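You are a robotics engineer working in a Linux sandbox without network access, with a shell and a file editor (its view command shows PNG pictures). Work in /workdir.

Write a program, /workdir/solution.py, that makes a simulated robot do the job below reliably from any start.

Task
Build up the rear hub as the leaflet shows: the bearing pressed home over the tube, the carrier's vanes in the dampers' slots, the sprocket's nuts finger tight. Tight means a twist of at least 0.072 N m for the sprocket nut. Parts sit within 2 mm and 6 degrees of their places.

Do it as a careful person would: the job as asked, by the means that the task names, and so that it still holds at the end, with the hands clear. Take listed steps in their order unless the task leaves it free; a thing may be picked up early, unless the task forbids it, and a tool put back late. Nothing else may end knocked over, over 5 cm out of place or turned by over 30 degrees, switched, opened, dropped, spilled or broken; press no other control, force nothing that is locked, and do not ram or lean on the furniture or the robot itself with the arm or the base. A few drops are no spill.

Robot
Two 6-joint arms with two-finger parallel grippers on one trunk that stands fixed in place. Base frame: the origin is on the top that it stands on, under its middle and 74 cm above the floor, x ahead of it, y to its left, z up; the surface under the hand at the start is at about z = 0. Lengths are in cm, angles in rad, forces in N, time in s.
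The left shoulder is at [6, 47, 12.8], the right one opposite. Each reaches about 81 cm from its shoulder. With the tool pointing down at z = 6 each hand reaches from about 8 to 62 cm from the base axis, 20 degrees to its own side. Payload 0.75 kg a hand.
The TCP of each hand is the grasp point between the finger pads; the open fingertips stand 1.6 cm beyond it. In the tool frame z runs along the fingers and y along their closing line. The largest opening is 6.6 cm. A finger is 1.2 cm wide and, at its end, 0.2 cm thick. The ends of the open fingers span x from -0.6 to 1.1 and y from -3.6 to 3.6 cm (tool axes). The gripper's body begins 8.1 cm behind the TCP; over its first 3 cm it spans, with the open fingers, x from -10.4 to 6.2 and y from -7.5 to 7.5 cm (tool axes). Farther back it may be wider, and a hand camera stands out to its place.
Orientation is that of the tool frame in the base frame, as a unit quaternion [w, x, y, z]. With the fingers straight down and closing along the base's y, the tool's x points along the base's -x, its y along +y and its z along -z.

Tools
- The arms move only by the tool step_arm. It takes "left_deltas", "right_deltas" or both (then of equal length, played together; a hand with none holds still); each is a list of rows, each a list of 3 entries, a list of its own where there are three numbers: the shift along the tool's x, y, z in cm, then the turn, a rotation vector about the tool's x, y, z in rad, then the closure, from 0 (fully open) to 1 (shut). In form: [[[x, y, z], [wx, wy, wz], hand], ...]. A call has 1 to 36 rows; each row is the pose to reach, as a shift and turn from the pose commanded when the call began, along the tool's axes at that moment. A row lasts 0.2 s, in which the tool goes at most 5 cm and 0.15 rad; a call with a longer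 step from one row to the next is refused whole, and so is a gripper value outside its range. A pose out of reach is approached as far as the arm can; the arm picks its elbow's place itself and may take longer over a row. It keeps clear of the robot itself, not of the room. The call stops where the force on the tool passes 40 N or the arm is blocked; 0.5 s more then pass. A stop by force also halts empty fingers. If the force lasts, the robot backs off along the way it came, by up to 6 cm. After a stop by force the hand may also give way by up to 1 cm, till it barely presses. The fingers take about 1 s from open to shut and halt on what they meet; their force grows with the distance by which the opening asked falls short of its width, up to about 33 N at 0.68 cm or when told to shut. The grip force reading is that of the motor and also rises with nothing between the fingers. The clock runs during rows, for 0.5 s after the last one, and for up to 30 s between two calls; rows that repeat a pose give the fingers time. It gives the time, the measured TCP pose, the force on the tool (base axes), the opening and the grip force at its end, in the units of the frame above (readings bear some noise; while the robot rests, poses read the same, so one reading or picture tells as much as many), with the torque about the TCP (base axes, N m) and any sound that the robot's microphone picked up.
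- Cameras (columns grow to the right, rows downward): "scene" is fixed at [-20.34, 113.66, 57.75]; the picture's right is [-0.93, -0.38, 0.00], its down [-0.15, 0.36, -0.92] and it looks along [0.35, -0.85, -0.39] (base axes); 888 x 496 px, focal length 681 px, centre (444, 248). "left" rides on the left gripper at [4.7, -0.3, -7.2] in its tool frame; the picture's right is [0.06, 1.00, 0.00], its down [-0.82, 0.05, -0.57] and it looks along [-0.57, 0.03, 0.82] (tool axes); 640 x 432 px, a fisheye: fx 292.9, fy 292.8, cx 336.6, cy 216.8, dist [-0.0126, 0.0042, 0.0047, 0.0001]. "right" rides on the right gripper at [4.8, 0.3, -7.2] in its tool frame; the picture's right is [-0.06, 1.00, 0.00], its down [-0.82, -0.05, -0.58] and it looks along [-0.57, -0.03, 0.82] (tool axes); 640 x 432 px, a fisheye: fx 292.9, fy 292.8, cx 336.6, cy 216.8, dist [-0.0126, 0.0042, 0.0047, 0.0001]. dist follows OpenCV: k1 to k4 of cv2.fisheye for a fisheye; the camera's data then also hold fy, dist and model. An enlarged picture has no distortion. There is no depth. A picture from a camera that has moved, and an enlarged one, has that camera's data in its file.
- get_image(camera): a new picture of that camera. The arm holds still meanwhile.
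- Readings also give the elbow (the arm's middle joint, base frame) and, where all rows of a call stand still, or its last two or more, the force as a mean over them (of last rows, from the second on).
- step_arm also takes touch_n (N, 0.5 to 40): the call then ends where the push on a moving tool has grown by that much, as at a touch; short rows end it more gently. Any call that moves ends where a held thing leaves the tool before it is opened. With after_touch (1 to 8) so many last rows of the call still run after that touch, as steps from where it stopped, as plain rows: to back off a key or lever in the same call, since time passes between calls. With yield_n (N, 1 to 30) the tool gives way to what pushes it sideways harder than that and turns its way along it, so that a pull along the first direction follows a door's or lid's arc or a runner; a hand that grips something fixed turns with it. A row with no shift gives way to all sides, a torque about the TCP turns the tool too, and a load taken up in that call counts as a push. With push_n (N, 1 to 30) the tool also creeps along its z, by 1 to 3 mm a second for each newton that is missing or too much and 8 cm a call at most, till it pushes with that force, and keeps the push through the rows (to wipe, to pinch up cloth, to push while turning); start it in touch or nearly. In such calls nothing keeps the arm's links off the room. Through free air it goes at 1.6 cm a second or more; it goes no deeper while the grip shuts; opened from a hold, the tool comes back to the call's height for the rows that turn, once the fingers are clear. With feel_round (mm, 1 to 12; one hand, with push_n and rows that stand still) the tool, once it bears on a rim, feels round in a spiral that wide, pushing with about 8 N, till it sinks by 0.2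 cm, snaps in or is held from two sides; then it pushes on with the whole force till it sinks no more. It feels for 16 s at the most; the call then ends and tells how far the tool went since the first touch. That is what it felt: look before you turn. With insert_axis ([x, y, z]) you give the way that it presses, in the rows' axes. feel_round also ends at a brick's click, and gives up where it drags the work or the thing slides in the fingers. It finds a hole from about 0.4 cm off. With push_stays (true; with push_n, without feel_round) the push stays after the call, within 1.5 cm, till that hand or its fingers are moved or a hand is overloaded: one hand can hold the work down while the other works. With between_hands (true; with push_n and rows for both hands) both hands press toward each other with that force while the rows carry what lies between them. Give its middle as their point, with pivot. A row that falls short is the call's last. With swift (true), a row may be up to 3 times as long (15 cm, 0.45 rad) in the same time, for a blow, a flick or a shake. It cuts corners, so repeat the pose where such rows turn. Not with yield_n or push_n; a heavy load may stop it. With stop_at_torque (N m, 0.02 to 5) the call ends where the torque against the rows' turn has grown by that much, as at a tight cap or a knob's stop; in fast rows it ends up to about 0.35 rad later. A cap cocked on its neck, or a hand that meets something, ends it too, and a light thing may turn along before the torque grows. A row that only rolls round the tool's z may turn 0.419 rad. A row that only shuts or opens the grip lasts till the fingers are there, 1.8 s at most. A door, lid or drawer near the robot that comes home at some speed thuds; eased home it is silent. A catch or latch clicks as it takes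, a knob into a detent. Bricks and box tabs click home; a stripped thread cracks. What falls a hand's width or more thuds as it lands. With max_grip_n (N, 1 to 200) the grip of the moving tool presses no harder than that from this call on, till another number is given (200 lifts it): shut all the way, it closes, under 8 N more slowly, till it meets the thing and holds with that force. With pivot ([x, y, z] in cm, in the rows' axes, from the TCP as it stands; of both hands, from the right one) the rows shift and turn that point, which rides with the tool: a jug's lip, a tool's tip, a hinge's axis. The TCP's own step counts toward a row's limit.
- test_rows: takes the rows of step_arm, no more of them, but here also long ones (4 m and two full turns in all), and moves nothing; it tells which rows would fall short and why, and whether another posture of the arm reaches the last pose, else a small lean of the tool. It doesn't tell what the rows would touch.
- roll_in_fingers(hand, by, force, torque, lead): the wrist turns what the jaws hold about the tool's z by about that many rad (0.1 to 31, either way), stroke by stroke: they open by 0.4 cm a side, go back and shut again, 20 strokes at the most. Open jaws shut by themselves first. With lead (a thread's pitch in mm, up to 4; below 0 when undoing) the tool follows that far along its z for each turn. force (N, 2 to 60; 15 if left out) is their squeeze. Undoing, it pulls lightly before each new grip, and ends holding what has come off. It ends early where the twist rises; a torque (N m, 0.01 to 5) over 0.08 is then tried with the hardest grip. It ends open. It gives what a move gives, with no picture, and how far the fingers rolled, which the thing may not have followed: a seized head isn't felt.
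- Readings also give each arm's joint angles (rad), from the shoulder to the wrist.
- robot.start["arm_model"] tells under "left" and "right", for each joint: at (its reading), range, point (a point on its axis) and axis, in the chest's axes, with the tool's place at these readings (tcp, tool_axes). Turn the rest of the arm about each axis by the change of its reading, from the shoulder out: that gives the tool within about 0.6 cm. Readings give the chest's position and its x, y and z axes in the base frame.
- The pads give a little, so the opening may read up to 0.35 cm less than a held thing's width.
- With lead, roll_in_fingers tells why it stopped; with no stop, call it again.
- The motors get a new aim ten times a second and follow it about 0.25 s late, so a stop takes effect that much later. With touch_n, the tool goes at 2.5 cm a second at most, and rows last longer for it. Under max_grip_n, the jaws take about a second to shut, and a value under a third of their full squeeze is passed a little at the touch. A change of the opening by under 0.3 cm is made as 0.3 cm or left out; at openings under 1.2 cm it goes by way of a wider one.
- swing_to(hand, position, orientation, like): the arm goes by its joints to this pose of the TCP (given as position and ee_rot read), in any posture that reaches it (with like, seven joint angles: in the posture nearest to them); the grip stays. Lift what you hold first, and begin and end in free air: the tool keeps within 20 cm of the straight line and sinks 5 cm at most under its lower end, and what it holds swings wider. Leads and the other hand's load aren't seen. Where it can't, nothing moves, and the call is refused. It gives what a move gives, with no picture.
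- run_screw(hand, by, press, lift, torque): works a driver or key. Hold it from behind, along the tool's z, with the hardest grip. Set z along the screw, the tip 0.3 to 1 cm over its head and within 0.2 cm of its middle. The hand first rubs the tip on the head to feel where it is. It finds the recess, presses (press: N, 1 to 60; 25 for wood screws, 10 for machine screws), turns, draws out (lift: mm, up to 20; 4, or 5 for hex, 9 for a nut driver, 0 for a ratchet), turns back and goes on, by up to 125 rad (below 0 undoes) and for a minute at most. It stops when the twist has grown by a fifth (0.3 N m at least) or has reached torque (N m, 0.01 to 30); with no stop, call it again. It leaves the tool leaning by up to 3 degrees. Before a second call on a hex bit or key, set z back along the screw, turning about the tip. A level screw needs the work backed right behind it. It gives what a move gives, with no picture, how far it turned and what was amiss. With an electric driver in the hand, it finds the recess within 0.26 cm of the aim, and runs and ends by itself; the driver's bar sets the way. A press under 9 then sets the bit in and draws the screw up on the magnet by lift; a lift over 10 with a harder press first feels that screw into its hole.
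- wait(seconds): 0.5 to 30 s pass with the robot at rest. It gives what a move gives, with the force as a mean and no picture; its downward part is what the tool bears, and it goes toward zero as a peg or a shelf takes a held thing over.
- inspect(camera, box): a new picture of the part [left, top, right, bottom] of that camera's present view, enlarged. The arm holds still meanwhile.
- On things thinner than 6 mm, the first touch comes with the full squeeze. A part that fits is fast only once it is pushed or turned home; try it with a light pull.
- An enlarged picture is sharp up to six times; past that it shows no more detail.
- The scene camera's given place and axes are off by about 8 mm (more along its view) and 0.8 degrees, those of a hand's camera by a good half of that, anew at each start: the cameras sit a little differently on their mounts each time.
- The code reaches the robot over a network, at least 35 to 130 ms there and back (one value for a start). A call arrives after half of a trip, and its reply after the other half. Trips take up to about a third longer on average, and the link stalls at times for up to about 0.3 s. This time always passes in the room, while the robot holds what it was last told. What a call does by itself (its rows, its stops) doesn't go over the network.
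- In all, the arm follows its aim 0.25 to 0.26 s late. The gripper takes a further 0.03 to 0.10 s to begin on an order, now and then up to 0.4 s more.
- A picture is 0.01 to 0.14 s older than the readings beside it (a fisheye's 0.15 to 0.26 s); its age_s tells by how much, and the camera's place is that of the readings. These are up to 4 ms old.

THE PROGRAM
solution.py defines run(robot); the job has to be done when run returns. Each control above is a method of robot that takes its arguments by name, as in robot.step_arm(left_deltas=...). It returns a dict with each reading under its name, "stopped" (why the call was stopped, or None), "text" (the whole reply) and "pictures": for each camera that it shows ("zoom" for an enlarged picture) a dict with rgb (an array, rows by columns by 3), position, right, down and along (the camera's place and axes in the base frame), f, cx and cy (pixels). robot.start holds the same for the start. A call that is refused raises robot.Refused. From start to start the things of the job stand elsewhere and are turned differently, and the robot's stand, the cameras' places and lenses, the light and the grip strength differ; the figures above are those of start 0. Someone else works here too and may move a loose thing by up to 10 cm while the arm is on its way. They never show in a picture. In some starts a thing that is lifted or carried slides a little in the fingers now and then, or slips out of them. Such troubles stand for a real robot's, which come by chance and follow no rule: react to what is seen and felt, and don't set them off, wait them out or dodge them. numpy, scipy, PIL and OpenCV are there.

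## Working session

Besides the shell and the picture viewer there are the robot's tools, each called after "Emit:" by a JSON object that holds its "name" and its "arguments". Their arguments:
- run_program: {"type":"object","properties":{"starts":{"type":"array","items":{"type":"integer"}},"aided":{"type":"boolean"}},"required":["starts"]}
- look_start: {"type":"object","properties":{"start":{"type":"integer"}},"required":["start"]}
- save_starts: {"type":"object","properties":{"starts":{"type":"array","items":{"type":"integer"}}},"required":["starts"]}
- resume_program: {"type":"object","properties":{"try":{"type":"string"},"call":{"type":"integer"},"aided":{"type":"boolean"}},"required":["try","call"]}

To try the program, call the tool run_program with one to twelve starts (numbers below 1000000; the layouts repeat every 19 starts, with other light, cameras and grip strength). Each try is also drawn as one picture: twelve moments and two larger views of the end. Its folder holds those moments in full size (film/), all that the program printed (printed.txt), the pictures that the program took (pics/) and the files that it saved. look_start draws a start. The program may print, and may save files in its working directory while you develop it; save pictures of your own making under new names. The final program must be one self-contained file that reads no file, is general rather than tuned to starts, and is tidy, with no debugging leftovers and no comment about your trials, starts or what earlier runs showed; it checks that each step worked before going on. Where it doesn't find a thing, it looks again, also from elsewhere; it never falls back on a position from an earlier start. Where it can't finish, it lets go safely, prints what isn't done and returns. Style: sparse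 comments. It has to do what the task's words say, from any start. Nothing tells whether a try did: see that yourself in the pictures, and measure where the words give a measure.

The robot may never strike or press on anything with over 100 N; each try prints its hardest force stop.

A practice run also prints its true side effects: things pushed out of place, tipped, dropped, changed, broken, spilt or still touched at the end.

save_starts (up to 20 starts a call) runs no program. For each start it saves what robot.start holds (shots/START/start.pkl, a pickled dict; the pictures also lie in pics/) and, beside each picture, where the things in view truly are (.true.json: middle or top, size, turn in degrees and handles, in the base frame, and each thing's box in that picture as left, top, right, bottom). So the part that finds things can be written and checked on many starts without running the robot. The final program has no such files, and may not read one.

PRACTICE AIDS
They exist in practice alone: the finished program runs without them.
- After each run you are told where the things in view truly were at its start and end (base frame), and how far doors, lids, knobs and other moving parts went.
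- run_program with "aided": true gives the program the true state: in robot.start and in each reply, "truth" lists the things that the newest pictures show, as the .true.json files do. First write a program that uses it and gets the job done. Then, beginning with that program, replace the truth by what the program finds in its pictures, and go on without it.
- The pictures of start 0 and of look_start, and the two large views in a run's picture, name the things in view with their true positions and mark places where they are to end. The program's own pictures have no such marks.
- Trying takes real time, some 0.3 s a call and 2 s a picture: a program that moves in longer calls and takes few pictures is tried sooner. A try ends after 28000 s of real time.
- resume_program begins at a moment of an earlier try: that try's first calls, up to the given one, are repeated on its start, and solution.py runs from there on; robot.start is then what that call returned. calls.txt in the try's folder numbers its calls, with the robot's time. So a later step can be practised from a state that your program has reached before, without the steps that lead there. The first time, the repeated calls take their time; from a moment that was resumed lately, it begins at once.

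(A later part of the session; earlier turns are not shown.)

```bash
cd /workdir && cat src/f_table.py
```

```text
# ---------------------------------------------------------------- what stands where

class Fit:
    """Where a part goes, in the frame of the part it goes on. Heights over its seat: where it is lined up,
    the highest at which it counts as having gone in, and the lowest to which it is taken before letting go."""

    def __init__(self, base, places, entry, inside, lowest):
        self.base, self.places, self.entry, self.inside, self.lowest = base, places, entry, inside, lowest


FITS = {
    TUBE: Fit(HUB, turned(upright(z=1.05), 16), 5.1, 3.2, 2.3),
    BEARING: Fit(HUB, turned(upright(z=SEAT), 16), 1.4, 1.08, 0.6),
    DAMPER: Fit(HUB, [T @ upright(DAMPER_AXIS, 0, POCKET) for T in turned(frame(), 4)], 2.65, 1.25, 0.8),
    CARRIER: Fit(HUB, turned(upright(z=CARRIER_SEAT), 4), 1.9, 1.45, 0.1),
    SPROCKET: Fit(CARRIER, turned(upright(z=PLATE), 4), 2.4, 1.3, 0.8),
    NUT: Fit(CARRIER, [T for xy in STUDS for T in turned(upright(*xy, PLATE + 0.6 + NUT_TRAVEL), 12)], 0.95, 0.35, -0.1),
}


def overturned(shape, pose):
    return pose @ frame((0, 0, shape.height), rot((PI, 0, 0)))


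class Thing:
    """A part. Unless it is `askew` it stands upright at the height `rest`; once `dropped` it may lie any way."""

    def __init__(self, shape, rest=0.0, pose=None):
        self.shape, self.rest, self.pose = shape, rest, pose
        self.known, self.fitted = pose is not None, shape is HUB
        self.askew = self.dropped = self.tight = False

    @property
    def middle(self):
        return put(self.pose, self.shape.middle)

    @property
    def xy(self):
        return self.middle[:2]

    @property
    def points(self):
        return put(self.pose, self.shape.edges[:, :3])

    @property
    def top(self):
        return self.points[:, 2].max() if self.askew else self.rest + self.shape.height

    def bounds(self, margin=0.0):
        hull = drum(self.shape.radius + margin, self.shape.height + 2 * margin * self.askew) - UP * margin * self.askew
        hull[:, :2] = hull[:, :2].clip(-self.shape.box - margin, self.shape.box + margin)
        return put(self.pose, hull)

    def gap(self, points):
        return self.shape.gap(put(inv(self.pose), points))

    def seated(self, pose, seat):
        d, extent = offset(seat, pose), self.shape.extent
        return (norm(d[3:5]) < 0.45 and d[5] < 0.6 and norm(d[:2]) < min(0.15, 0.6 / extent)
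                and (abs(d[2]) * extent < 0.6 or not self.shape.fold))

    def seat(self, base, place):
        self.pose, self.rest = base.pose @ place, base.rest + place[2, 3]
        self.known = self.fitted = True
        self.askew = self.dropped = False

    def lose(self, pose):
        self.pose, self.rest, self.dropped = pose, 0.0, True
        self.known = self.fitted = self.askew = False


class Table:
    """The things on the table, and finding them in pictures."""

    def __init__(self, arms):
        self.arms, self.leaflet, self.doubted = arms, None, []
        self.hub, self.carrier, self.sprocket = Thing(HUB), Thing(CARRIER), Thing(SPROCKET, STAND.height)
        self.things = [self.hub, self.carrier, self.sprocket]
        self.things += [Thing(shape) for shape in [TUBE, BEARING] + [DAMPER, NUT] * 4]

    @property
    def crown(self):
        """The uppermost large part of the assembly."""
        return [t for t in (self.hub, self.carrier, self.sprocket) if t.fitted][-1]

    @property
    def stack(self):
        return [t for t in self.things if t.fitted]

    def loose(self, shape=None):
        return [t for t in self.things if not t.fitted and t.shape is not STAND and shape in (None, t.shape)]

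    def standing(self, ignore=()):
        return [t for t in self.things if t.known and t not in ignore and all(t is not arm.load for arm in self.arms)]

    def seats(self, shape):
        """The places that are still free for a part of this shape."""
        base = self.hub if FITS[shape].base is HUB else self.carrier
        taken = [t for t in self.things if t.fitted and t.shape is shape]
        return base, [P for P in FITS[shape].places if all(apart(base.pose @ P, t.pose) > 2 for t in taken)]

    def place(self, thing, pose):
        """Notes where a thing is; what is fitted together moves together."""
        if thing.pose is not None and thing.fitted:
            turn = wrap(heading(pose) - heading(thing.pose), 2 * PI / thing.shape.fold)
            change = upright(*pose[:3, 3], heading(thing.pose) + turn) @ inv(thing.pose)
            for part in self.stack:
                part.pose, part.known = change @ part.pose, True
        else:
            thing.pose, thing.known = pose, True

    def miss(self, thing):
        self.doubted.append((thing.shape, thing.pose))
        if thing.askew:
            thing.lose(thing.pose)
        for part in self.things:
            if part is thing or part.fitted and thing.fitted:
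                part.known = False

    def off_fixtures(self, P, margin=1.5):
        """Whether these points keep off the leaflet, the robot's post and the arms' feet."""
        if self.leaflet is not None:
            x, y, z = put(inv(self.leaflet), P).T
            if ((x > 0.56 * z - 9.9 - margin) & (x < 10 + margin) & (abs(y) < 21 + margin) & (z < 26.5 + margin)).any():
                return False
        if (norm(P[:, :2], axis=1) < np.where(P[:, 2] < 8, 5.5, 3.5)).any():
            return False
        low = P[P[:, 2] < 18, :2]
        return not any((norm(low - arm.links.shoulder[:2], axis=1) < 8).any() for arm in self.arms)

    def near(self, points, within, ignore=()):
        return [t for t in self.standing(ignore) if norm(points - t.middle, axis=-1).min() < t.shape.extent + within]

    def gap(self, points, ignore=(), most=1.2):
        """How far each of these points lies from the nearest thing."""
        return np.min([np.full(len(points), most)] + [t.gap(points) for t in self.near(points, most, ignore)], 0)

    def candidates(self, shape, rest, view, rough=False):
        """Matches of a shape wherever the picture shows something, best first."""
        step = 12 if shape.radius > 5 else 8 if shape.radius > 1 else 6
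        sigma = (0.05, 0.05, 0.3, 2, 2, 1.5) if rough else (0.008, 0.008, 0.3 if shape.fold else 0.01, 1, 1, 0.2)
        reaches = (10, 7, 5, 3, 2, 1.5) if shape.radius > 5 else (4, 3, 2, 1.5)
        matches = []
        for x, y in view.clues(rest + shape.level, step, 300 if shape.radius > 5 else 25):
            if -8 < x < 72:
                C = inv(view.pose) @ upright(x, y, rest)
                starts = view.seek(shape, C, 0.55 * step, shape.turns, count=1 if shape.radius > 5 else 2)
                matches += [view.fit(shape, D, sigma, reaches=reaches) for D in starts]
        return sorted((m for m in matches if m.score > 0.5 and m.samples > 0.2 * shape.detail), key=lambda m: -m.score)

    def large_sightings(self, views):
        """Finds hub, carrier and sprocket in pictures from cameras that aren't calibrated yet."""
        sightings = []
        for thing in (self.hub, self.carrier, self.sprocket):
            found = [(view, m) for view in views for m in self.candidates(thing.shape, thing.rest, view, rough=True)[:1]]
            view, best = max(found, key=lambda entry: entry[1].score, default=(None, None))
            if best and best.score > 0.6:
                thing.pose, thing.known = levelled(view.pose @ best.pose, thing.rest), True
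                sightings += [(v, thing, m) for v, m in found if apart(v.pose @ m.pose, thing.pose) < 9]
        return sightings

    def find_stand(self, views):
        """Finds which way the stand's rails run, from what shows of it through the sprocket."""
        def shows(pose):
            matches = [view.fit(STAND, C @ pose, (0.005,) * 3 + (0.15,) * 3, [(SPROCKET, C @ self.sprocket.pose)], (4, 3, 2))
                       for view in views for C in [inv(view.arm.camera(view.q))]]
            return sum(m.score * m.samples for m in matches)
        self.things.append(Thing(STAND, 0.0, max(turned(at_height(self.sprocket.pose, 0), 4)[:2], key=shows)))

    def find_leaflet(self, views):
        finds = []
        for view in views:
            view.pose = view.arm.camera(view.q)
            for x in range(44, 81, 6):
                for y in range(-30, 31, 6):
                    C = inv(view.pose) @ upright(x, y)
                    match = view.fit(LEAFLET, C, (0.006, 0.006, 0.1, 5, 5, 0.3), reaches=(30, 20, 14, 9, 6, 4, 2, 1.5))
                    finds.append((match.score * min(1, match.samples / 120), levelled(view.pose @ match.pose, 0)))
        score, pose = max(finds, key=lambda find: find[0])
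        if score > 0.45:
            self.leaflet = pose

    def mask_known(self, view):
        """Masks all that is accounted for; a thing whose place shows bare table counts as missing."""
        C = inv(view.pose)
        solids = [drum(5.5, 7), drum(3, 20)] + [drum(7.5, 3, arm.links.shoulder[:2]) for arm in self.arms]
        if self.leaflet is not None:
            corners = ((-10.3, 0), (10.3, 0), (-3, 13), (5.2, 26.8))
            solids.append(put(self.leaflet, [(x, y, z) for y in np.linspace(-21.7, 21.7, 9) for x, z in corners]))
        for solid in solids:
            view.block(put(C, solid))
        if view.load:
            shape, D = view.load
            view.block(put(D, drum(shape.radius + 0.3, shape.height)))
        for thing in self.standing():
            outline = put(C, thing.bounds(0.5))
            if not thing.fitted and view.shows(view.pixels(outline)).all() and view.marks(outline) < 5:
                self.miss(thing)
        for thing in self.standing():
            view.block(put(C, thing.bounds(0.4)))

    def take_stock(self, views):
        """Looks for every missing thing among what the pictures show and isn't accounted for."""
        for view in views:
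            view.pose = view.arm.camera(view.q)
            self.mask_known(view)
        for group in ((HUB, CARRIER, SPROCKET), (DAMPER, BEARING, TUBE, NUT)):
            missing = [t for t in [self.crown] + self.loose() if not (t.known or t.dropped) and t.shape in group]
            wanted = {(t.shape, rest) for t in missing for rest in ([t.rest] if t.fitted else [t.rest, 0.0])}
            finds = [(self.merit(view, shape, match), shape, rest, view, match) for shape, rest in wanted
                     for view in views for match in self.candidates(shape, rest, view)]
            for merit, shape, rest, view, match in sorted(finds, key=lambda find: -find[0]):
                thing = next((t for t in missing if t.shape is shape and not t.known), None)
                if thing and merit > 0.55 and len(view.outline(shape, match.pose)[0]) > 0.7 * match.samples:
                    thing.rest = rest
                    self.place(thing, levelled(view.pose @ match.pose, rest))
                    for other in views:
                        other.block(put(inv(other.pose), thing.bounds(0.3)))

    def merit(self, view, shape, match):
        """A match counts for less if little of it shows, if it is part of something larger, or if it misled before."""
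        C, pose = match.pose, view.pose @ match.pose
        shown = match.samples / len(view.unhidden(shape, C, shape.samples(inv(C)[:3, 3]), ()))
        inner, outer = (view.marks(put(C, drum(shape.radius + r, shape.height))) + 1 for r in (0.5, 1.8))
        alone = min(1, inner / outer + 0.3) if shape.radius < 5 else 1
        doubts = sum(other is shape and apart(pose, T) < 1.5 for other, T in self.doubted)
        return match.score * min(1, shown + 0.15) ** (0.5 if shape.radius > 5 else 1) * alone * 0.88 ** doubts

    def guesses(self, shape, views, centre, spread):
        """Rough poses of a shape that lies any way on the table or on other things, likeliest first."""
        steps = np.arange(-spread, spread, shape.grain)
        heights = steps + centre[2]
        heights = heights[(heights > min(shape.radius, shape.height / 2) - 0.3) & (heights < 11 + shape.extent)]
        spots = np.stack(np.meshgrid(steps + centre[0], steps + centre[1], heights), -1).reshape(-1, 3)
        spots = spots[sum(view.busy(spots, 0.7 * shape.extent + 0.2) for view in views) >= 2]
        if not len(spots):
            return []
        room = np.minimum(self.gap(spots, most=shape.extent + 0.3), spots[:, 2])
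        spots = spots[(room > -0.45) & (room < shape.extent + 0.3)]
        tiles, found = ((spots - centre + spread) // max(4, 1.8 * shape.extent)) @ (1, 100, 10000), []
        for some in (spots[tiles == tile] for tile in np.unique(tiles)):
            votes = views[0].votes(shape, some)
            for view in views[1:]:
                votes += view.votes(shape, some)
            for _ in range(10):
                i, j = np.unravel_index(votes.argmax(), votes.shape)
                found.append((votes[i, j], frame(some[j], shape.attitudes[i]) @ frame(-shape.middle)))
                alike = (shape.attitudes * shape.attitudes[i]).sum((1, 2)) > 2.88
                votes[np.ix_(alike, norm(some - some[j], axis=1) < 3 * shape.grain)] = -1
        return [pose for _, pose in sorted(found, key=lambda find: -find[0])[:60]]

    def judge(self, shape, views, pose):
        """Fits a shape to several pictures at once; returns how well it shows and rests there, and its pose."""
        others = [[(t.shape, inv(view.pose) @ t.pose) for t in self.near(pose[:3, 3], shape.extent + 5)] for view in views]
        grain = shape.grain * views[0].f[0] / norm(views[0].pose[:3, 3] - pose[:3, 3])

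        def measure(T, reach):
            return np.vstack([view.measure(shape, inv(view.pose) @ T, own, reach) for view, own in zip(views, others)])
        sigma = (0.15, 0.15, 0.15 if shape.fold else 0.01, 0.5, 0.5, 0.5)
        pose = settle(measure, pose, sigma, np.geomspace(min(max(1.3 * grain, 6), 20), 3, 6)).pose
        matches = [view.fit(shape, inv(view.pose) @ pose, (0.01,) * 3 + (0.08,) * 3, own, (3, 2, 1.5))
                   for view, own in zip(views, others)]
        seen = sum(m.samples for m in matches) + 1
        points = put(pose, shape.edges[:, :3])
        room = np.minimum(self.gap(points), points[:, 2]).min()
        score = sum(m.score * m.samples for m in matches) / seen
        return (score - 0.25) * (seen / len(views) / shape.detail) ** 0.5 - 0.5 * max(abs(room) - 0.3, 0), pose

    def identify(self, shape, views, centre, spread, hints=()):
        """The best (merit, pose) of a shape near a place, in pictures taken from around it."""
        for view in views:
            around = [(t.shape, inv(view.pose) @ t.pose) for t in self.near(centre, spread + shape.extent + 3)]
            for other, C in around:
                covers = [entry for entry in around if entry[1] is not C]
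                match = view.fit(other, C, (0.003,) * 3 + (0.1,) * 3, covers, (3, 2, 1.5))
                view.rule_out(other, match.pose if match.score > 0.3 else C, covers)
        poses = [*hints, *self.guesses(shape, views, centre, spread)]
        return max((self.judge(shape, views, pose) for pose in poses), key=lambda find: find[0], default=(0, None))

    def note_find(self, thing, pose):
        """Notes whether a part that has turned up is in a seat, stands on the table, or lies askew."""
        shape, (base, places) = thing.shape, self.seats(thing.shape)
        if shape.reversible and pose[2, 2] < 0:
            pose = overturned(shape, pose)
        thing.pose, thing.rest, thing.askew, thing.known, thing.dropped = pose, 0.0, True, True, False
        seats = [place for place in places if base.fitted and thing.seated(pose, base.pose @ place)]
        if seats:
            thing.seat(base, seats[0])
        elif tilt(pose) * shape.extent < 0.25 and pose[2, 3] < 0.35:
            thing.pose, thing.askew = levelled(pose, 0), False
        else:
            thing.pose = raised(pose, -min(thing.points[:, 2].min(), 0.35) * (thing.points[:, 2].min() < 0.35))
```

```bash
cd /workdir && cat src/h_bench.py
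```

```text
class Bench(Table):
    """Moving about over the table, looking closely, picking up and setting down."""
    SWEEPS = ([(1.5, 22, 0), (0.95, 22, 0), (0.4, 22, 0), (-0.15, 22, 0), (-0.15, 39, 0.1), (0.25, 39, 0.1),
               (0.65, 39, 0.1), (1.05, 39, 0.1), (1.45, 39, 0.1)],
              [(-0.3, 31, 0), (0.1, 31, 0), (0.5, 31, 0), (0.9, 31, 0), (1.3, 31, 0), (1.25, 45, 0.1), (0.85, 45, 0.1),
               (0.45, 46, 0.05), (0.05, 46, 0.05)])

    def __init__(self, robot):
        super().__init__([Arm(robot, side) for side in ('left', 'right')])

    def effort(self, arm, H, opening, ignore=(), rise=3.5):
        """How awkward a pose of the hand is; infinite where it can't be taken."""
        P = put(H, hand_points(opening))
        if (P[:, 2].min() < -0.03 or P[:len(RAIL) + len(HOUSING), 2].min() < 1 or not arm.reaches(H)
                or not arm.reaches(raised(H, rise, slant(H))) or not self.off_fixtures(P)
                or H[2, 3] < 10 and norm(P[:len(RAIL), :2] - arm.links.shoulder[:2], axis=1).min() < 10.8):
            return np.inf
        P = np.vstack([P, P + slant(H), P + 2 * slant(H)])
        gaps = np.array([1.2] + [min(t.gap(P).min(), 1.2) for t in self.near(P, 1.2, ignore)])
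        if gaps.min() < 0.12:
            return np.inf
        q = arm.links.joints(H)
        return 3.5 * ((1.2 - gaps) ** 2).sum() + 0.05 * q[5] ** 2 + 4 * max(0.8 - q[2], 0) + 2 * abs(q[3])

    def easiest(self, arm, poses, grip, ignore=(), rise=3.5, lean=1.0):
        """The least effort of holding a part at one of these poses, and that pose."""
        return min(((self.effort(arm, pose @ grip.pose, grip.opening, ignore, rise), pose) for pose in poses
                    if pose[2, :3] @ grip.pose[:3, 2] > np.cos(lean)), key=lambda entry: entry[0], default=(np.inf, None))

    def plan(self, things, onward=lambda thing, arm, grip: 0, push=0 * UP):
        """The easiest (thing, arm, grip, thing's pose) to pick, given what `onward` says the rest costs.

        For a push, one finger has to be behind the thing."""
        ways = [(thing, arm, grip) for thing in things for arm in self.arms if arm.span(thing.pose) < 80
                for grip in (all_round_grips if thing.askew else upright_grips)(thing.shape)]
        least, best = np.inf, None
        for thing, arm, grip in sorted(ways, key=lambda way: way[2].cost):
            if grip.cost < least:
                poses = [P for P in turned(thing.pose, thing.shape.fold or 16)
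                         if abs((P @ grip.pose)[:3, 1] @ push) >= 0.87 * norm(push)]
                cost, pose = self.easiest(arm, poses, grip, self.beneath(thing), self.clearance(thing, thing.pose @ grip.pose))
                cost += grip.cost + (onward(thing, arm, grip) if cost + grip.cost < least else 0)
                if cost < least:
                    least, best = cost, (thing, arm, grip, pose)
        return best

    def beneath(self, thing):
        """An upright thing itself and what it rests on."""
        return [] if thing.askew else [thing] + [t for t in self.things if t.shape is STAND and thing.rest == STAND.height]

    @staticmethod
    def clearance(thing, H):
        """How far over its grip the hand stops to look."""
        return min(thing.top - H[2, 3], 3.0) + 2.8 + 0.5 * thing.shape.radius

    def headroom(self, arm, H):
        """The height at which hand and load pass safely over this spot; an empty hand allows for a shifted hub."""
        P, margin = put(H, hand_points(arm.width)), 1.7
        if arm.load:
            P = np.vstack([P, put(H @ arm.held, arm.load.shape.edges[::3, :3])])
            margin += 0.15 * arm.load.shape.radius
        lifts = [(self.crown.top if not self.crown.known else 0.6 if arm.load else 5.5) - P[:, 2].min()]
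        for t in self.standing():
            girth = (t.shape.extent if t.askew else t.shape.radius) + (12.5 if t.fitted and not arm.load else 2.5)
            lifts.append((t.top - P[:, 2] - 1.3 * np.maximum(norm(P[:, :2] - t.xy, axis=1) - girth, 0)).max())
        return H[2, 3] + max(lifts) + margin

    def route(self, arm, *stops):
        """Poses along these stops; a load is kept as low as it may be."""
        poses = [stops[0]]
        for stop in stops[1:]:
            poses += arm.path(poses[-1], stop, 3.0 if arm.load else 4.0)
        least = [max(end[2, 3] - 1.3 * apart(H, end) for end in (stops[0], stops[-1])) if arm.load else H[2, 3] for H in poses]
        return [at_height(H, max(z, self.headroom(arm, H))) for H, z in zip(poses, least)]

    def drive(self, arm, goal):
        start, P = arm.hand, hand_points(arm.width)
        poses = self.route(arm, start, goal)
        for reach in (46, 38, 30):
            if all(self.off_fixtures(put(H, P), 1.0) and arm.reaches(H) for H in poses[2:-2]):
                break
            a, b = arm.links.course(start), arm.links.course(goal)
            a[1], b[1] = np.clip([a[1], b[1]], 22, reach)
            poses = self.route(arm, start, arm.links.on_course(a), arm.links.on_course(b), goal)
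        rise = arm.path(start, poses[0], 2.0) if poses[0][2, 3] > start[2, 3] + 0.2 else []
        fall = arm.path(poses[-1], goal, 2.0) if poses[-1][2, 3] > goal[2, 3] + 0.2 else []
        arm.parked = False
        arm.follow(rise + poses[1:] + fall)

    def park(self, arm):
        if not arm.parked:
            self.drive(arm, arm.aloft(0, 22))
            arm.parked = True

    def travel(self, arm, goal):
        self.park(next(other for other in self.arms if other is not arm))
        self.drive(arm, goal)

    def sweep(self, arm, stations):
        views = []
        for H in (arm.aloft(*station) for station in stations):
            if self.off_fixtures(put(H, hand_points(arm.OPEN)), 3):
                self.travel(arm, H)
                views.append(arm.look())
        return views

    def vantage(self, arm, point, distance, twist=0.0, leans=(0, 0.15, 0.3, 0.45, 0.6)):
        """A pose from which the camera has a point in clear view over the fingertips, or None."""
        bearing = arm.bearing(frame(point))
        for lean, away in ((lean, distance + more) for lean in leans for more in (0, 2, 4)):
            H = leaning(lean, bearing) @ upright(yaw=bearing + twist)
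            camera = H @ arm.mount
            H = frame(point - away * put(camera, (0, -0.3, 0.954)) + (away - 1) * camera[:3, 3]) @ H
            H = frame((*polar(max(21 - arm.span(H), 0), arm.bearing(H)), 0)) @ H
            if self.effort(arm, H, arm.OPEN, rise=0) < np.inf and H[2, 3] > self.headroom(arm, H):
                return H
        return None

    def watcher(self, point):
        arm = min(self.arms, key=lambda a: abs(a.span(frame(point)) - 34) + 15 * bool(a.load) + 6 * a.parked)
        if not arm.load:
            arm.set_opening(arm.OPEN)
        return arm

    def circle(self, point, distance, points=None):
        """Pictures of a place from three sides."""
        arm, views = self.watcher(point), []
        poses = [H for H in (self.vantage(arm, point, distance, twist) for twist in (0, 2.1, -2.1, 1, -1)) if H is not None]
        for H in sorted(poses[:3], key=lambda H: arm.links.joints(H)[5] * np.copysign(1, -arm.q[5])):
            self.travel(arm, H)
            views.append(arm.look(points, box=(166, 0, 506, 340)))
        return views

    def locate(self, thing, centre):
        """Looks for a part that may lie any way near a place: broadly first, then closely."""
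        shape, (base, places) = thing.shape, self.seats(thing.shape)
        views = self.circle(centre, 27)
        if views and self.crown.known and norm(self.crown.xy - centre[:2]) < 14:
            match = self.match(views[0], self.crown, 3)
            if match.score > 0.5:
                self.place(self.crown, levelled(views[0].pose @ match.pose))
        seats = [base.pose @ P for P in places[::4 if len(places) > 4 else 1] if base.fitted]
        merit, pose = self.identify(shape, views, centre, 12, seats)
        if merit > 0.12:
            centre, spread = put(pose, shape.middle), 0.4 + 0.2 * shape.extent
            views = self.circle(centre, 18 + shape.extent, centre + (shape.extent + 1) * DIRECTIONS[::8])
            merit, pose = self.identify(shape, views, centre, spread, [pose, overturned(shape, pose)])
        if merit > 0.2:
            self.note_find(thing, pose)
        return thing.known

    def glance_round(self, things, last):
        """Looks for things that stand upright round the place of one that has been moved."""
        for shift in ((0, 0, 0), (0, 9, 0), (0, -9, 0), (9, 0, 0), (-9, 0, 0)):
            arm = self.watcher(last.middle)
            H = self.vantage(arm, put(upright(*last.xy, last.rest, arm.bearing(last.pose)), shift), 31)
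            if H is not None:
                self.travel(arm, H)
                self.take_stock([arm.look(box=(156, 0, 516, 360))])
                if any(t.known for t in things):
                    return True
        return False

    def suspects(self, views, near):
        """Places within reach where the pictures show something that isn't accounted for."""
        clues = Counter(clue for view in views for clue in view.clues(1.0, 5, 15))
        places = []
        for xy in sorted(clues, key=lambda xy: norm(near - xy) / clues[xy]):
            T = upright(*xy)
            if (xy[0] > -3 and abs(xy[1]) < 58 and norm(xy) > 6 and min(arm.span(T) for arm in self.arms) < 66
                    and all(apart(T, other) > 9 for other in places)):
                places.append(T)
        return [T[:3, 3] + 2 * UP for T in places[:6]]

    def look_for(self, things):
        """Looks round their last places, and then all over the table, till one of these things is found."""
        thing = max(things, key=lambda t: t.pose is not None)
        near = self.hub.xy if thing.pose is None else thing.xy
        if thing.pose is not None and not thing.dropped and self.glance_round(things, thing):
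            return
        if thing.pose is not None and not thing.fitted and self.locate(thing, np.r_[near, 4]):
            return
        for stations in self.SWEEPS:
            views = [view for arm in self.arms for view in self.sweep(arm, stations)]
            self.take_stock(views)
            if any(t.known for t in things) or not thing.fitted and any(
                    self.locate(thing, place) for place in self.suspects(views, near) + [np.r_[self.hub.xy, 6]]):
                return
        raise Missing(f'no {thing.shape.name} is to be seen')

    def covers(self, view, thing):
        """The shapes that may hide a part of this thing, as the camera has them."""
        near = [t for t in self.standing([thing]) if apart(t.pose, thing.pose) < 16 and t.top > thing.rest]
        return [(t.shape, inv(view.pose) @ t.pose) for t in near] + ([view.load] if view.load else [])

    def match(self, view, thing, spread, sigma=None):
        shape, others = thing.shape, self.covers(view, thing)
        if thing.askew:
            sigma = motions(frame(shape.middle, thing.pose[:3, :3].T)) @ np.diag([0.03] * 3 + [0.4, 0.4, 0.1])
            return view.fit(shape, inv(view.pose) @ thing.pose, sigma, others, (14, 10, 7, 5, 3, 2, 1.5))
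        C = inv(view.pose) @ at_height(thing.pose, thing.rest)
        turns = np.arange(-2, 3) * 0.3 / shape.radius if shape.fold else (0.0,)
        sigma = sigma or (0.006, 0.006, 0.2 if shape.fold else 0.01, 1, 1, 0.08)
        starts = [C] + (view.seek(shape, C, spread, turns, others) if spread else [])
        return max((view.fit(shape, D, sigma, others) for D in starts), key=lambda m: m.score)

    def sight(self, arm, thing, spread=1.5, sigma=None):
        """Looks where exactly a resting thing is; returns the picture, placed by that thing."""
        view = arm.look(thing.bounds(spread + 0.3))
        match = self.match(view, thing, spread, sigma)
        if match.score < (0.35 if thing.askew else 0.5):
            self.miss(thing)
            raise Hitch(f'the {thing.shape.name} is not where it was')
        self.place(thing, view.pose @ match.pose if thing.askew else levelled(view.pose @ match.pose))
        view.pose = thing.pose @ inv(match.pose)
        return view

    def sight_load(self, arm):
        """Looks how the part sits in the fingers; returns how far it has slid."""
        shape, C = arm.load.shape, inv(arm.mount) @ arm.held
        view = arm.look(put(arm.hand @ arm.held, drum(shape.radius + 0.8, shape.height)))
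        to_part = motions(inv(arm.held))
        firm, slid = (to_part @ np.diag(sigma) for sigma in ((0.006, 0.01, 0.008, 0.06, 0.03, 0.06),
                                                             (0.01, 0.12, 0.012, 0.4, 0.04, 0.4)))
        match = view.fit(shape, C, firm, reaches=(5, 3, 2, 1.5))
        starts = [inv(arm.mount) @ nudge((0, pitch, 0, x, 0, z)) @ arm.held
                  for pitch in np.arange(-3, 4) * 0.17 for x in (-0.7, -0.3, 0, 0.3, 0.7) for z in (0, -0.4)]
        other = max((view.fit(shape, D, slid, reaches=(12, 8, 5, 3, 2, 1.5)) for D in starts), key=lambda m: m.score)
        if other.score > match.score + 0.07:
            match = other
        if match.score < 0.35:
            raise Unclear(f'the {shape.name} sits badly in the fingers')
        before, arm.held = arm.held, arm.mount @ match.pose
        return norm(put(before, drum(shape.radius, 0)) - put(arm.held, drum(shape.radius, 0)), axis=1).max()

    def grasp(self, thing, arm, grip, pose):
        """Looks at a thing from just above, and closes the fingers on it; returns where it stood."""
        turn, goal = inv(thing.pose) @ pose, pose @ grip.pose
        arm.set_opening(grip.opening)
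        self.travel(arm, raised(goal, self.clearance(thing, goal), slant(goal)))
        self.sight(arm, self.crown if thing.fitted else thing)
        pose = thing.pose @ turn
        goal, along = pose @ grip.pose, slant(goal)
        if not thing.askew and self.effort(arm, raised(goal, 0.15), grip.opening, self.beneath(thing), 0) == np.inf:
            raise Hitch(f'the {thing.shape.name} needs another grip')
        over = min(thing.top - goal[2, 3], 2.0)
        arm.line_up(raised(goal, min(over, 0.4) if grip.opening - grip.width > 1.45 else over + 0.2, along), along=along)
        arm.lower(goal[2, 3], 0.6, along)
        if arm.height < goal[2, 3] + 0.35:
            arm.jaws(0)
            if arm.width > grip.width + 0.15 and not thing.askew:
                arm.jaws(grip.opening)
                arm.rise(0.15)
                arm.jaws(0)
        if abs(arm.width - grip.width) > (0.4 if thing.askew else 0.2):
            grip.cost += 0.7
            if thing.askew:
                thing.lose(thing.pose)
            raise Hitch(f'the fingers have not got the {thing.shape.name}')
        arm.grip, arm.held = Grip(grip.pose, arm.width, grip.opening), inv(grip.pose)
        arm.held[[0, 2], 3] = (inv(arm.hand) @ pose)[[0, 2], 3]
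        return thing.pose

    def pick(self, thing, arm, grip, pose):
        self.grasp(thing, arm, grip, pose)
        arm.load = thing
        arm.rise(2.5, pace=1)

    def let_go(self, arm, rest):
        thing, arm.load = arm.load, None
        pose = arm.hand @ arm.held
        thing.pose, thing.askew = overturned(thing.shape, pose) if thing.shape.reversible and pose[2, 2] < 0 else pose, True
        top = thing.top
        if tilt(thing.pose) < 0.2:
            thing.pose, thing.rest, thing.askew = levelled(thing.pose, rest), rest, False
        else:
            thing.lose(thing.pose)
        arm.jaws(arm.width + np.clip(arm.grip.opening - arm.grip.width, 0.8, 1.6) / 2)
        arm.rise(max(top - arm.height, 0) + 3.5, along=slant(arm.hand))

    def free_spots(self, arm, thing, lane):
        """Bare places in easy reach, away from the hub's lane, nearest first."""
        grid = np.array([(x, y) for x in range(12, 50, 2) for y in range(-42, 43, 2)], float)
        r, spans = thing.shape.radius, norm(grid - arm.links.shoulder[:2], axis=1)
        room = off_segment(grid, *(lane or [self.hub.xy] * 2)) - HUB.radius - r - 4
        for other in self.standing([thing]):
            room = np.minimum(room, norm(grid - other.xy, axis=1) - r - other.shape.radius)
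        cost = norm(grid - thing.xy, axis=1) + 10 * np.maximum(4.5 - room, 0) + 6 * np.maximum(abs(spans - 35) - 11, 0)
        return [upright(*grid[i]) for i in np.argsort(cost) if room[i] > 1 and self.off_fixtures(drum(r + 4, 1, grid[i]))]

    def best_rest(self, arm, shape, grip, spots):
        """The cost and the hand's pose for putting a held part on one of the spots, as nearly upright as can be."""
        up = grip.pose[2, :3] * (np.copysign(1, grip.pose[2, 2]) if shape.reversible else 1)
        angle = np.arccos(np.clip(up[2], -1, 1))
        for lean in [a for a in (angle, 1.3, 1.1, 0.95, 0.85, 0.75, 0.65, 0.5, 0.3, 0) if a <= min(angle, 1.3)]:
            pose = frame(R=tipping(up, lean).T) @ inv(grip.pose)
            pose = frame((*-put(pose, shape.middle)[:2], -put(pose, shape.edges[:, :3])[:, 2].min())) @ pose
            for spot in spots:
                cost, best = self.easiest(arm, [T @ pose for T in turned(spot, 16)], grip, lean=1.4)
                if cost < 2:
                    return cost + 8 * max(angle - lean - 0.15, 0), best @ grip.pose
        return np.inf, None

    def set_down(self, arm, lane=None):
        """Puts what the hand holds on a bare place of the table."""
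        thing = arm.load
        thing.pose = arm.hand @ arm.held
        spots = self.free_spots(arm, thing, lane)[:40:4]
        for close in (False, True):
            goal = self.best_rest(arm, thing.shape, arm.hold, spots)[1]
            if goal is None:
                raise Hitch(f'there is no room for the {thing.shape.name}')
            self.travel(arm, raised(goal, 2.5))
            if not close:
                with suppress(Unclear):
                    self.sight_load(arm)
        arm.move(raised(goal, 1.0), pace=0.7)
        arm.lower(goal[2, 3] - 0.3, 0.3)
        self.let_go(arm, 0.0)

    def shift(self, things, lane=None):
        """Stands one of these things on a free place, or else a neighbour that keeps the fingers off it."""
        spots = cache(lambda thing, arm: self.free_spots(arm, thing, lane)[:40:12])
        neighbours = [t for t in self.near(things[0].points, 4, things) if t in self.loose() and t.shape is not SPROCKET]
        for group in (things, neighbours):
            way = self.plan(group, lambda thing, arm, grip: self.best_rest(arm, thing.shape, grip, spots(thing, arm))[0])
            if way:
                self.pick(*way)
                self.set_down(way[1], lane)
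                return
        raise Hitch(f'the {things[0].shape.name} is out of reach')
```

```bash
cd /workdir && cat src/i_job.py
```

```text
# ---------------------------------------------------------------- the job

TIGHT = 0.15  # N m: the 0.072 asked for, and a margin for the wrist's friction


class Job(Bench):
    def __init__(self, robot):
        super().__init__(robot)
        self.views, self.leaflet_views, self.failures, self.refused = [], [], 0, robot.Refused

    def survey(self):
        """Finds the large parts, calibrates the arms on them, and then finds the rest."""
        for arm in self.arms:
            self.park(arm)
        for arm in self.arms:
            if not arm.finger_matches:
                arm.find_mount()
        for arm in self.arms:
            self.travel(arm, arm.aloft(0.72, 30, 0.9))
            self.leaflet_views.append(arm.look(box=(122, 0, 550, 428)))
            self.views += self.sweep(arm, self.SWEEPS[self.failures % 2])
        sightings = self.large_sightings(self.views)
        if not all(t.known for t in (self.hub, self.carrier, self.sprocket)):
            raise Hitch('hub, carrier and sprocket are not all to be seen')
        sightings = calibrate(self.arms, sightings)
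        self.find_leaflet(self.leaflet_views)
        for arm in self.arms[::-1]:
            sightings += self.close_sightings(arm)
        calibrate(self.arms, sightings)
        self.find_stand(self.views)
        self.take_stock(self.views)
        self.views, self.leaflet_views = [], []
        for arm in self.arms:
            if not all(t.known for t in self.things):
                self.take_stock(self.sweep(arm, self.SWEEPS[1]))

    def close_sightings(self, arm):
        nearest = min((self.hub, self.carrier, self.sprocket), key=lambda t: abs(arm.span(t.pose) - 36))
        sightings = []
        for thing, twist in ((self.hub, 0), (nearest, 1.4), (nearest, 0), (nearest, -1.4)):
            H = self.vantage(arm, np.r_[thing.xy, thing.top], 21, twist)
            if H is not None:
                self.travel(arm, H)
                view = arm.look(thing.bounds(1.5))
                match = self.match(view, thing, 1.5, (0.05, 0.05, 0.1, 1, 1, 1))
                if match.score > 0.55:
                    sightings.append((view, thing, match))
        return sightings

    def hub_lane(self):
        """Where the hub is best worked on, and which things are in the way there."""
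        here = self.hub.xy
        grid = np.array([here] + [(x, y) for x in range(21, 46) for y in range(-20, 21)])
        cost = 0.05 * norm(grid - here, axis=1) + 1.5 * np.maximum(21 - grid[:, 0], 0)
        cost[1:] += 1
        loose = [t for t in self.loose() if t.known]
        for arm, other in (self.arms, self.arms[::-1]):
            own = [t.shape for t in loose if other.span(t.pose) > max(arm.span(t.pose), 52)]
            if own or arm.span(self.hub.pose) < other.span(self.hub.pose) and all(other.span(t.pose) > 52 for t in loose):
                limit = 49.5 if DAMPER in own else 52
                cost += 1.5 * np.maximum(norm(grid - arm.links.shoulder[:2], axis=1) - limit, 0) ** 1.5
        movable = {}
        for thing in self.standing():
            if not thing.fitted:
                touching = HUB.radius + thing.shape.radius
                room = 6 if thing.askew else {NUT: 5.2, TUBE: 2.5, BEARING: 2.5, DAMPER: 1.5}.get(thing.shape, 1.0)
                blocks = ((off_segment(thing.xy, here, grid) < min(touching + 1.2, norm(thing.xy - here) - 0.1))
                          | (norm(grid - thing.xy, axis=1) < touching + room))
                if thing.shape in (STAND, SPROCKET) or thing.askew or blocks[0] and not self.plan([thing]):
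                    cost += 100 * blocks
                else:
                    cost += (6 if thing.shape is CARRIER else 2.5) * blocks
                    movable[thing] = blocks
        best = cost.argmin()
        return (here, grid[best]), [t for t, blocks in movable.items() if blocks[best]]

    def settle_hub(self):
        """Slides the hub, which is too heavy to lift, to where the arms that have parts for it reach it well."""
        thing = self.carrier if self.carrier.fitted else self.hub
        for _ in range(8):
            if not self.crown.known:
                self.look_for([self.crown])
            lane, blockers = self.hub_lane()
            move = frame((*lane[1] - lane[0], 0))
            way = norm(move[:3, 3]) > 1.5 and self.plan(
                [thing], lambda _, arm, grip: 0.1 * max(arm.span(move @ thing.pose), arm.span(thing.pose)), move[:3, 3])
            if not (way or blockers):
                return
            self.empty_hands(lane)
            if blockers:
                self.shift(blockers, lane)
            else:
                self.slide(move, *way)

    def empty_hands(self, lane=None):
        for arm in self.arms:
            if arm.load:
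                self.set_down(arm, lane)

    def slide(self, move, thing, arm, grip, pose):
        self.grasp(thing, arm, grip, pose)
        held = inv(arm.hand) @ thing.pose
        try:
            arm.drag(move @ arm.hand)
        finally:
            self.place(thing, levelled(arm.hand @ held, thing.rest))
        arm.rise(self.clearance(thing, arm.hand))
        self.sight(arm, self.crown, 2.5)

    def recover(self):
        """Stands what has been dropped upright on the table again, unless it fell into its place."""
        for _ in range(16):
            strays = [t for t in self.loose() if t.dropped or t.askew]
            if not strays:
                return
            self.empty_hands()
            stray = min(strays, key=lambda t: t.known)
            if not self.crown.known:
                self.look_for([self.crown])
            if not stray.known:
                self.look_for([stray])
            elif stray.shape is BEARING and apart(stray.pose, self.hub.pose) < 0.7 and self.failures < 4:
                self.press_peak(stray)
            elif self.plan([stray]):
                self.shift([stray])
            elif stray.points[:, 2].min() > 1:
                self.press_peak(stray)
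            else:
                self.settle_hub()
                self.shift([stray])
        raise Hitch('a dropped part cannot be stood upright')

    def press_peak(self, thing):
        """Presses a fingertip on the highest point of a part that lies cocked."""
        def over(arm, dz):
            peak = thing.points[thing.points[:, 2].argmax()]
            peak[:2] += 0.2 * unit(thing.xy - peak[:2])
            return upright(*peak + dz * UP, arm.bearing(thing.pose)) @ frame((0.32, 0, 0))
        arm = self.upright_arm(lambda arm: [over(arm, 2)], 0.1)
        arm.set_opening(0.1)
        self.travel(arm, over(arm, 5.5))
        self.sight(arm, thing)
        goal = over(arm, 0.6)
        thing.lose(thing.pose)
        arm.line_up(goal)
        arm.lower(goal[2, 3] - 1.6)
        arm.bear(16, 3)
        arm.bear(0, 2)
        arm.rise(5)

    def best_seat(self, arm, grip, shape):
        base, places = self.seats(shape)
        cost, pose = self.easiest(arm, [base.pose @ P for P in places], grip, self.stack, FITS[shape].entry + 3)
        return cost, base, places[0] if pose is None else inv(base.pose) @ pose

    def fetch(self, shape):
        """Returns the arm that holds a part of this shape, picking one up if need be."""
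        for _ in range(4):
            for arm in self.arms:
                if (arm.load and arm.load.shape is shape and self.failures % 3 < 2
                        and self.best_seat(arm, arm.hold, shape)[0] < np.inf):
                    return arm
            self.empty_hands()
            self.recover()
            if not any(t.known for t in self.loose(shape)):
                self.look_for(self.loose(shape))
            things = [t for t in self.loose(shape) if t.known]
            way = self.plan(things, lambda _, arm, grip: self.best_seat(arm, grip, shape)[0])
            if way:
                self.pick(*way)
                return way[1]
            self.shift(things)
        raise Hitch(f'the {shape.name} cannot be brought to the hub')

    def glance_past(self, arm, hover):
        """Checks the hub from beside it, as a wide load hides it from above."""
        asides = [hover @ frame((-2, side * 13.5, 2)) for side in (-1, 1)]
        asides = [H for H in asides if self.effort(arm, H, arm.width, rise=0) < np.inf]
        if asides:
            self.travel(arm, min(asides, key=lambda H: apart(H, arm.hand)))
            self.sight(arm, self.hub)

    def insert(self, shape, count=1):
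        """Puts a part of this shape in its place, unless that many are in already."""
        self.recover()
        if sum(t.fitted for t in self.things if t.shape is shape) >= count:
            return
        if not self.crown.known or shape is TUBE or self.failures:
            self.settle_hub()
        fit, arm = FITS[shape], self.fetch(shape)
        thing = arm.load
        _, base, place = self.best_seat(arm, arm.hold, shape)

        def goal(dz):
            return raised(base.pose @ place @ inv(arm.held), dz)
        if shape is CARRIER:
            self.glance_past(arm, goal(fit.entry + 3))
        self.travel(arm, goal(fit.entry + 3))
        self.sight_load(arm)
        if shape is not CARRIER:
            self.sight(arm, self.crown)
        for _ in range(3):
            if self.effort(arm, goal(fit.entry), arm.width, self.stack) == np.inf:
                raise Hitch(f'the {shape.name} cannot be put in from this grip')
            arm.line_up(goal(fit.entry), arm.held[:3, 3])
            if self.sight_load(arm) < 0.08:
                break
        arm.lower(goal(fit.lowest)[2, 3], 0.35 if shape in (NUT, BEARING) else 0.5)
        if arm.height > goal(fit.inside)[2, 3]:
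            arm.feel_round()
        if arm.height > goal(fit.inside)[2, 3]:
            arm.rise(fit.entry + 1)
            raise Hitch(f'the {shape.name} does not go in')
        self.let_go(arm, 0.0)
        thing.seat(base, place)
        if shape is not NUT:
            self.check_seat(arm, thing)

    def check_seat(self, arm, thing):
        """Looks whether a part that has been let go lies down in its seat, and not cocked on its edge."""
        shape, view = thing.shape, arm.look(thing.bounds(1.0))
        C, covers = inv(view.pose) @ thing.pose, self.covers(view, thing)
        matches = [self.match(view, thing, 0.4, (0.005, 0.005, 0.04, 0.2, 0.2, 0.12))]
        matches += [view.fit(shape, C @ nudge((*polar(lean, k * PI / 4), 0, 0, 0, 0.6 * lean * shape.radius)),
                             (0.05, 0.05, 0.04, 0.25, 0.25, 0.25), covers, (12, 8, 5, 3, 2, 1.5))
                    for lean, ways in ((0, 1), (0.1, 8), (0.2, 8), (0.3, 8)) for k in range(ways)]
        best = max(matches, key=lambda m: m.score + 0.06 * thing.seated(m.pose, C))
        if best.score < 0.45 or not thing.seated(best.pose, C):
            thing.lose(thing.pose)
            raise Hitch(f'the {shape.name} is not in its seat')

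    def upright_arm(self, poses, opening):
        """The arm that most easily takes all these poses over the assembly."""
        costs = [max(self.effort(arm, H, opening, self.stack) for H in poses(arm)) + 0.5 * arm.parked for arm in self.arms]
        if min(costs) == np.inf:
            raise Hitch('no arm gets straight over the hub')
        return self.arms[int(np.argmin(costs))]

    def press_bearing(self):
        """Presses on the outer ring with both fingertips, harder and harder, till it snaps home."""
        def over(arm):
            return upright(*self.hub.xy, self.hub.top, arm.bearing(self.hub.pose) + 0.5 * self.failures) @ frame((0.32, 0, 0))
        if not self.hub.known or self.failures:
            self.settle_hub()
        arm = self.upright_arm(lambda arm: [over(arm)], 3.0)
        arm.set_opening(3.0)
        self.travel(arm, raised(over(arm), 5))
        self.sight(arm, self.hub)
        arm.line_up(raised(over(arm), 0.7))
        arm.lower(self.hub.top - 0.3)
        for force, rows in ((12, 2), (22, 2), (30, 2), (36, 2), (48, 1), (58, 2), (68, 2)):
            if any('snap' in a.sounds for a in self.arms):
                break
            arm.bear(force, rows)
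        arm.bear(0, 2)
        arm.rise(5)
        if not any('snap' in a.sounds for a in self.arms):
            raise Hitch('the bearing has not snapped home')

    def sight_nut(self, arm, nut):
        """Looks how a nut's flats are turned; returns how far it stands off the sprocket."""
        view, floor = arm.look(nut.bounds(1.2)), self.sprocket.pose[2, 3] + SPROCKET.height
        matches = []
        for nut.rest in floor + np.linspace(0, NUT_TRAVEL, 4):
            matches.append(self.match(view, nut, 0.15, (0.006, 0.006, 0.4, 0.05, 0.05, 0.15)))
        match = max(matches, key=lambda m: m.score)
        if match.score < 0.45:
            nut.lose(nut.pose)
            raise Hitch('the nut is not on its stud')
        seen = view.pose @ match.pose
        gap = np.clip(seen[2, 3] - floor, 0, NUT_TRAVEL)
        nut.pose, nut.rest = upright(*nut.xy, floor + gap, heading(seen)), self.sprocket.top + gap
        return gap

    def tighten(self, nut):
        """Runs a nut down its stud in strokes of five flats, till the wrist feels it tight."""
        stroke, grip = 5 * PI / 3, Grip(upright(z=0.52, yaw=PI / 2), NUT_FLATS, 2.6)
        if not self.crown.known or self.failures:
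            self.settle_hub()
        arm = self.upright_arm(lambda arm: [H for H in turned(nut.pose @ grip.pose, 12)
                                            if abs(arm.links.joints(H)[5]) < 2.7], grip.opening)

        def start():
            return min((T @ grip.pose for T in turned(nut.pose, 6)),
                       key=lambda H: abs(arm.links.joints(H)[5] - arm.zero[5] + 2.3))
        arm.set_opening(grip.opening)
        self.travel(arm, raised(upright(*nut.xy, nut.rest, heading(start())), 4.2))
        self.sight(arm, self.sprocket)
        gap, goal, total = self.sight_nut(arm, nut), start(), 0.0
        arm.line_up(raised(goal, 0.5))
        arm.lower(goal[2, 3])
        arm.bear(0, 1)
        while total < 55:
            arm.jaws(0)
            if abs(arm.width - grip.width) > 0.2:
                raise Hitch('the fingers have not got the nut')
            before = arm.q[5]
            if self.turn_nut(arm, min(stroke, 2.85 - before)):
                break
            back = PI / 3 * np.floor((arm.q[5] + 2.85) / (PI / 3))
            total += arm.q[5] - before
            arm.jaws(grip.opening)
            height = goal[2, 3] - min(gap, (total + 2) * THREAD_LEAD / (2 * PI))
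            arm.roll(-back, 0.4, sink=0.8 * (arm.height - height))
        arm.jaws(grip.opening)
        arm.rise(4)
        if total >= 55:
            raise Hitch('the nut does not get tight')
        nut.pose, nut.rest, nut.tight = raised(nut.pose, -gap), self.sprocket.top, True

    @staticmethod
    def turn_nut(arm, angle):
        """Turns the held nut by this much at most, in short steps once it resists; True if it got tight."""
        end = arm.q[5] + angle
        while arm.q[5] < end - 0.1:
            arm.roll(end - arm.q[5], 0.22, stop_at_torque=0.1, may_stop=True)
            if not arm.stopped and arm.twist < 0.08:
                break
            for k in range(8):
                arm.roll(0.07, 0.1)
                if abs(arm.width - NUT_FLATS) > 0.2:
                    raise Hitch('the fingers have slipped off the nut')
                if arm.twist > TIGHT:
                    return True
                if k > 2 and arm.twist < 0.06:
                    break
        return False

    def fit_nut(self, count):
        self.insert(NUT, count)
        self.tighten(next(t for t in self.stack if t.shape is NUT and not t.tight))

    def carrier_play(self):
        """Looks from the side which turn and shift, in the hub's frame, would centre carrier and sprocket on it."""
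        for arm in sorted(self.arms, key=lambda arm: arm.parked != self.failures % 2):
            H = self.vantage(arm, np.r_[self.hub.xy, 6], 23, leans=(0.5, 0.65, 0.35))
            if H is not None:
                arm.set_opening(arm.OPEN)
                self.travel(arm, H)
                view = self.sight(arm, self.sprocket, 1.2, (0.02, 0.02, 0.1, 1, 1, 0.4))
                carrier, hub = (self.match(view, t, 0.3, (1e-4, 1e-4, 0.03, 0.2, 0.2, 1e-3)) for t in (self.carrier, self.hub))
                if min(carrier.score, hub.score) > 0.4:
                    off = offset(self.hub.pose, view.pose @ carrier.pose @ inv(self.carrier.pose) @ self.hub.pose)
                    return (offset(self.hub.pose, view.pose @ hub.pose) - off / 2) * (0, 0, 1, 1, 1, 0)
        raise Hitch('it does not show how the carrier sits')

    def centre_carrier(self):
        """Takes up what the carrier has shifted within its play on the dampers."""
        if not self.crown.known or self.failures:
            self.settle_hub()
        for trims in range(6):
            move = self.carrier_play()
            if norm(move[3:]) + BOLT_CIRCLE * abs(move[2]) < 0.135 + 0.008 * trims:
                return
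            way = self.plan([self.carrier])
            if not way:
                break
            arm, goal = way[1], self.grasp(*way) @ inv(self.carrier.pose) @ self.hub.pose @ nudge(move)
            self.sight(arm, self.sprocket, 0.4)
            arm.ease(goal @ inv(self.hub.pose) @ arm.hand)
            arm.rise(4)
        raise Hitch('the carrier does not stay centred')

    def regroup(self):
        """Frees a hand that grips something by mistake, and lifts it clear."""
        for arm in self.arms:
            if not arm.parked:
                if not arm.load and arm.closure == 1:
                    arm.jaws(arm.width + 1)
                if arm.height < self.crown.top + 3:
                    arm.rise(3)

    def attempt(self, step, *arguments):
        """Tries a step till it works; returns what hindered it if it never does."""
        hitches = []
        while len(hitches) < 14 and sum(isinstance(hitch, Missing) for hitch in hitches) < 2:
            self.failures = len(hitches)
            try:
                if hitches:
                    self.regroup()
                step(*arguments)
                return None
            except (Hitch, self.refused) as hitch:
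                hitches.append(hitch)
        return hitches[-1]

    def stand_down(self):
        self.regroup()
        self.empty_hands()
        for arm in self.arms:
            self.park(arm)


def run(robot):
    job = Job(robot)
    steps = [('finding the parts', job.survey), ('tube', job.insert, TUBE), ('bearing', job.insert, BEARING),
             ('pressing the bearing', job.press_bearing), *((f'damper {n}', job.insert, DAMPER, n) for n in range(1, 5)),
             ('carrier', job.insert, CARRIER), ('sprocket', job.insert, SPROCKET),
             *((f'nut {n}', job.fit_nut, n) for n in range(1, 5)), ('centring the carrier', job.centre_carrier)]
    for k, (_, *step) in enumerate(steps):
        reason = job.attempt(*step)
        if reason:
            print(f'Not done: {", ".join(name for name, *_ in steps[k:])} ({reason})')
            break
    job.attempt(job.stand_down)
```

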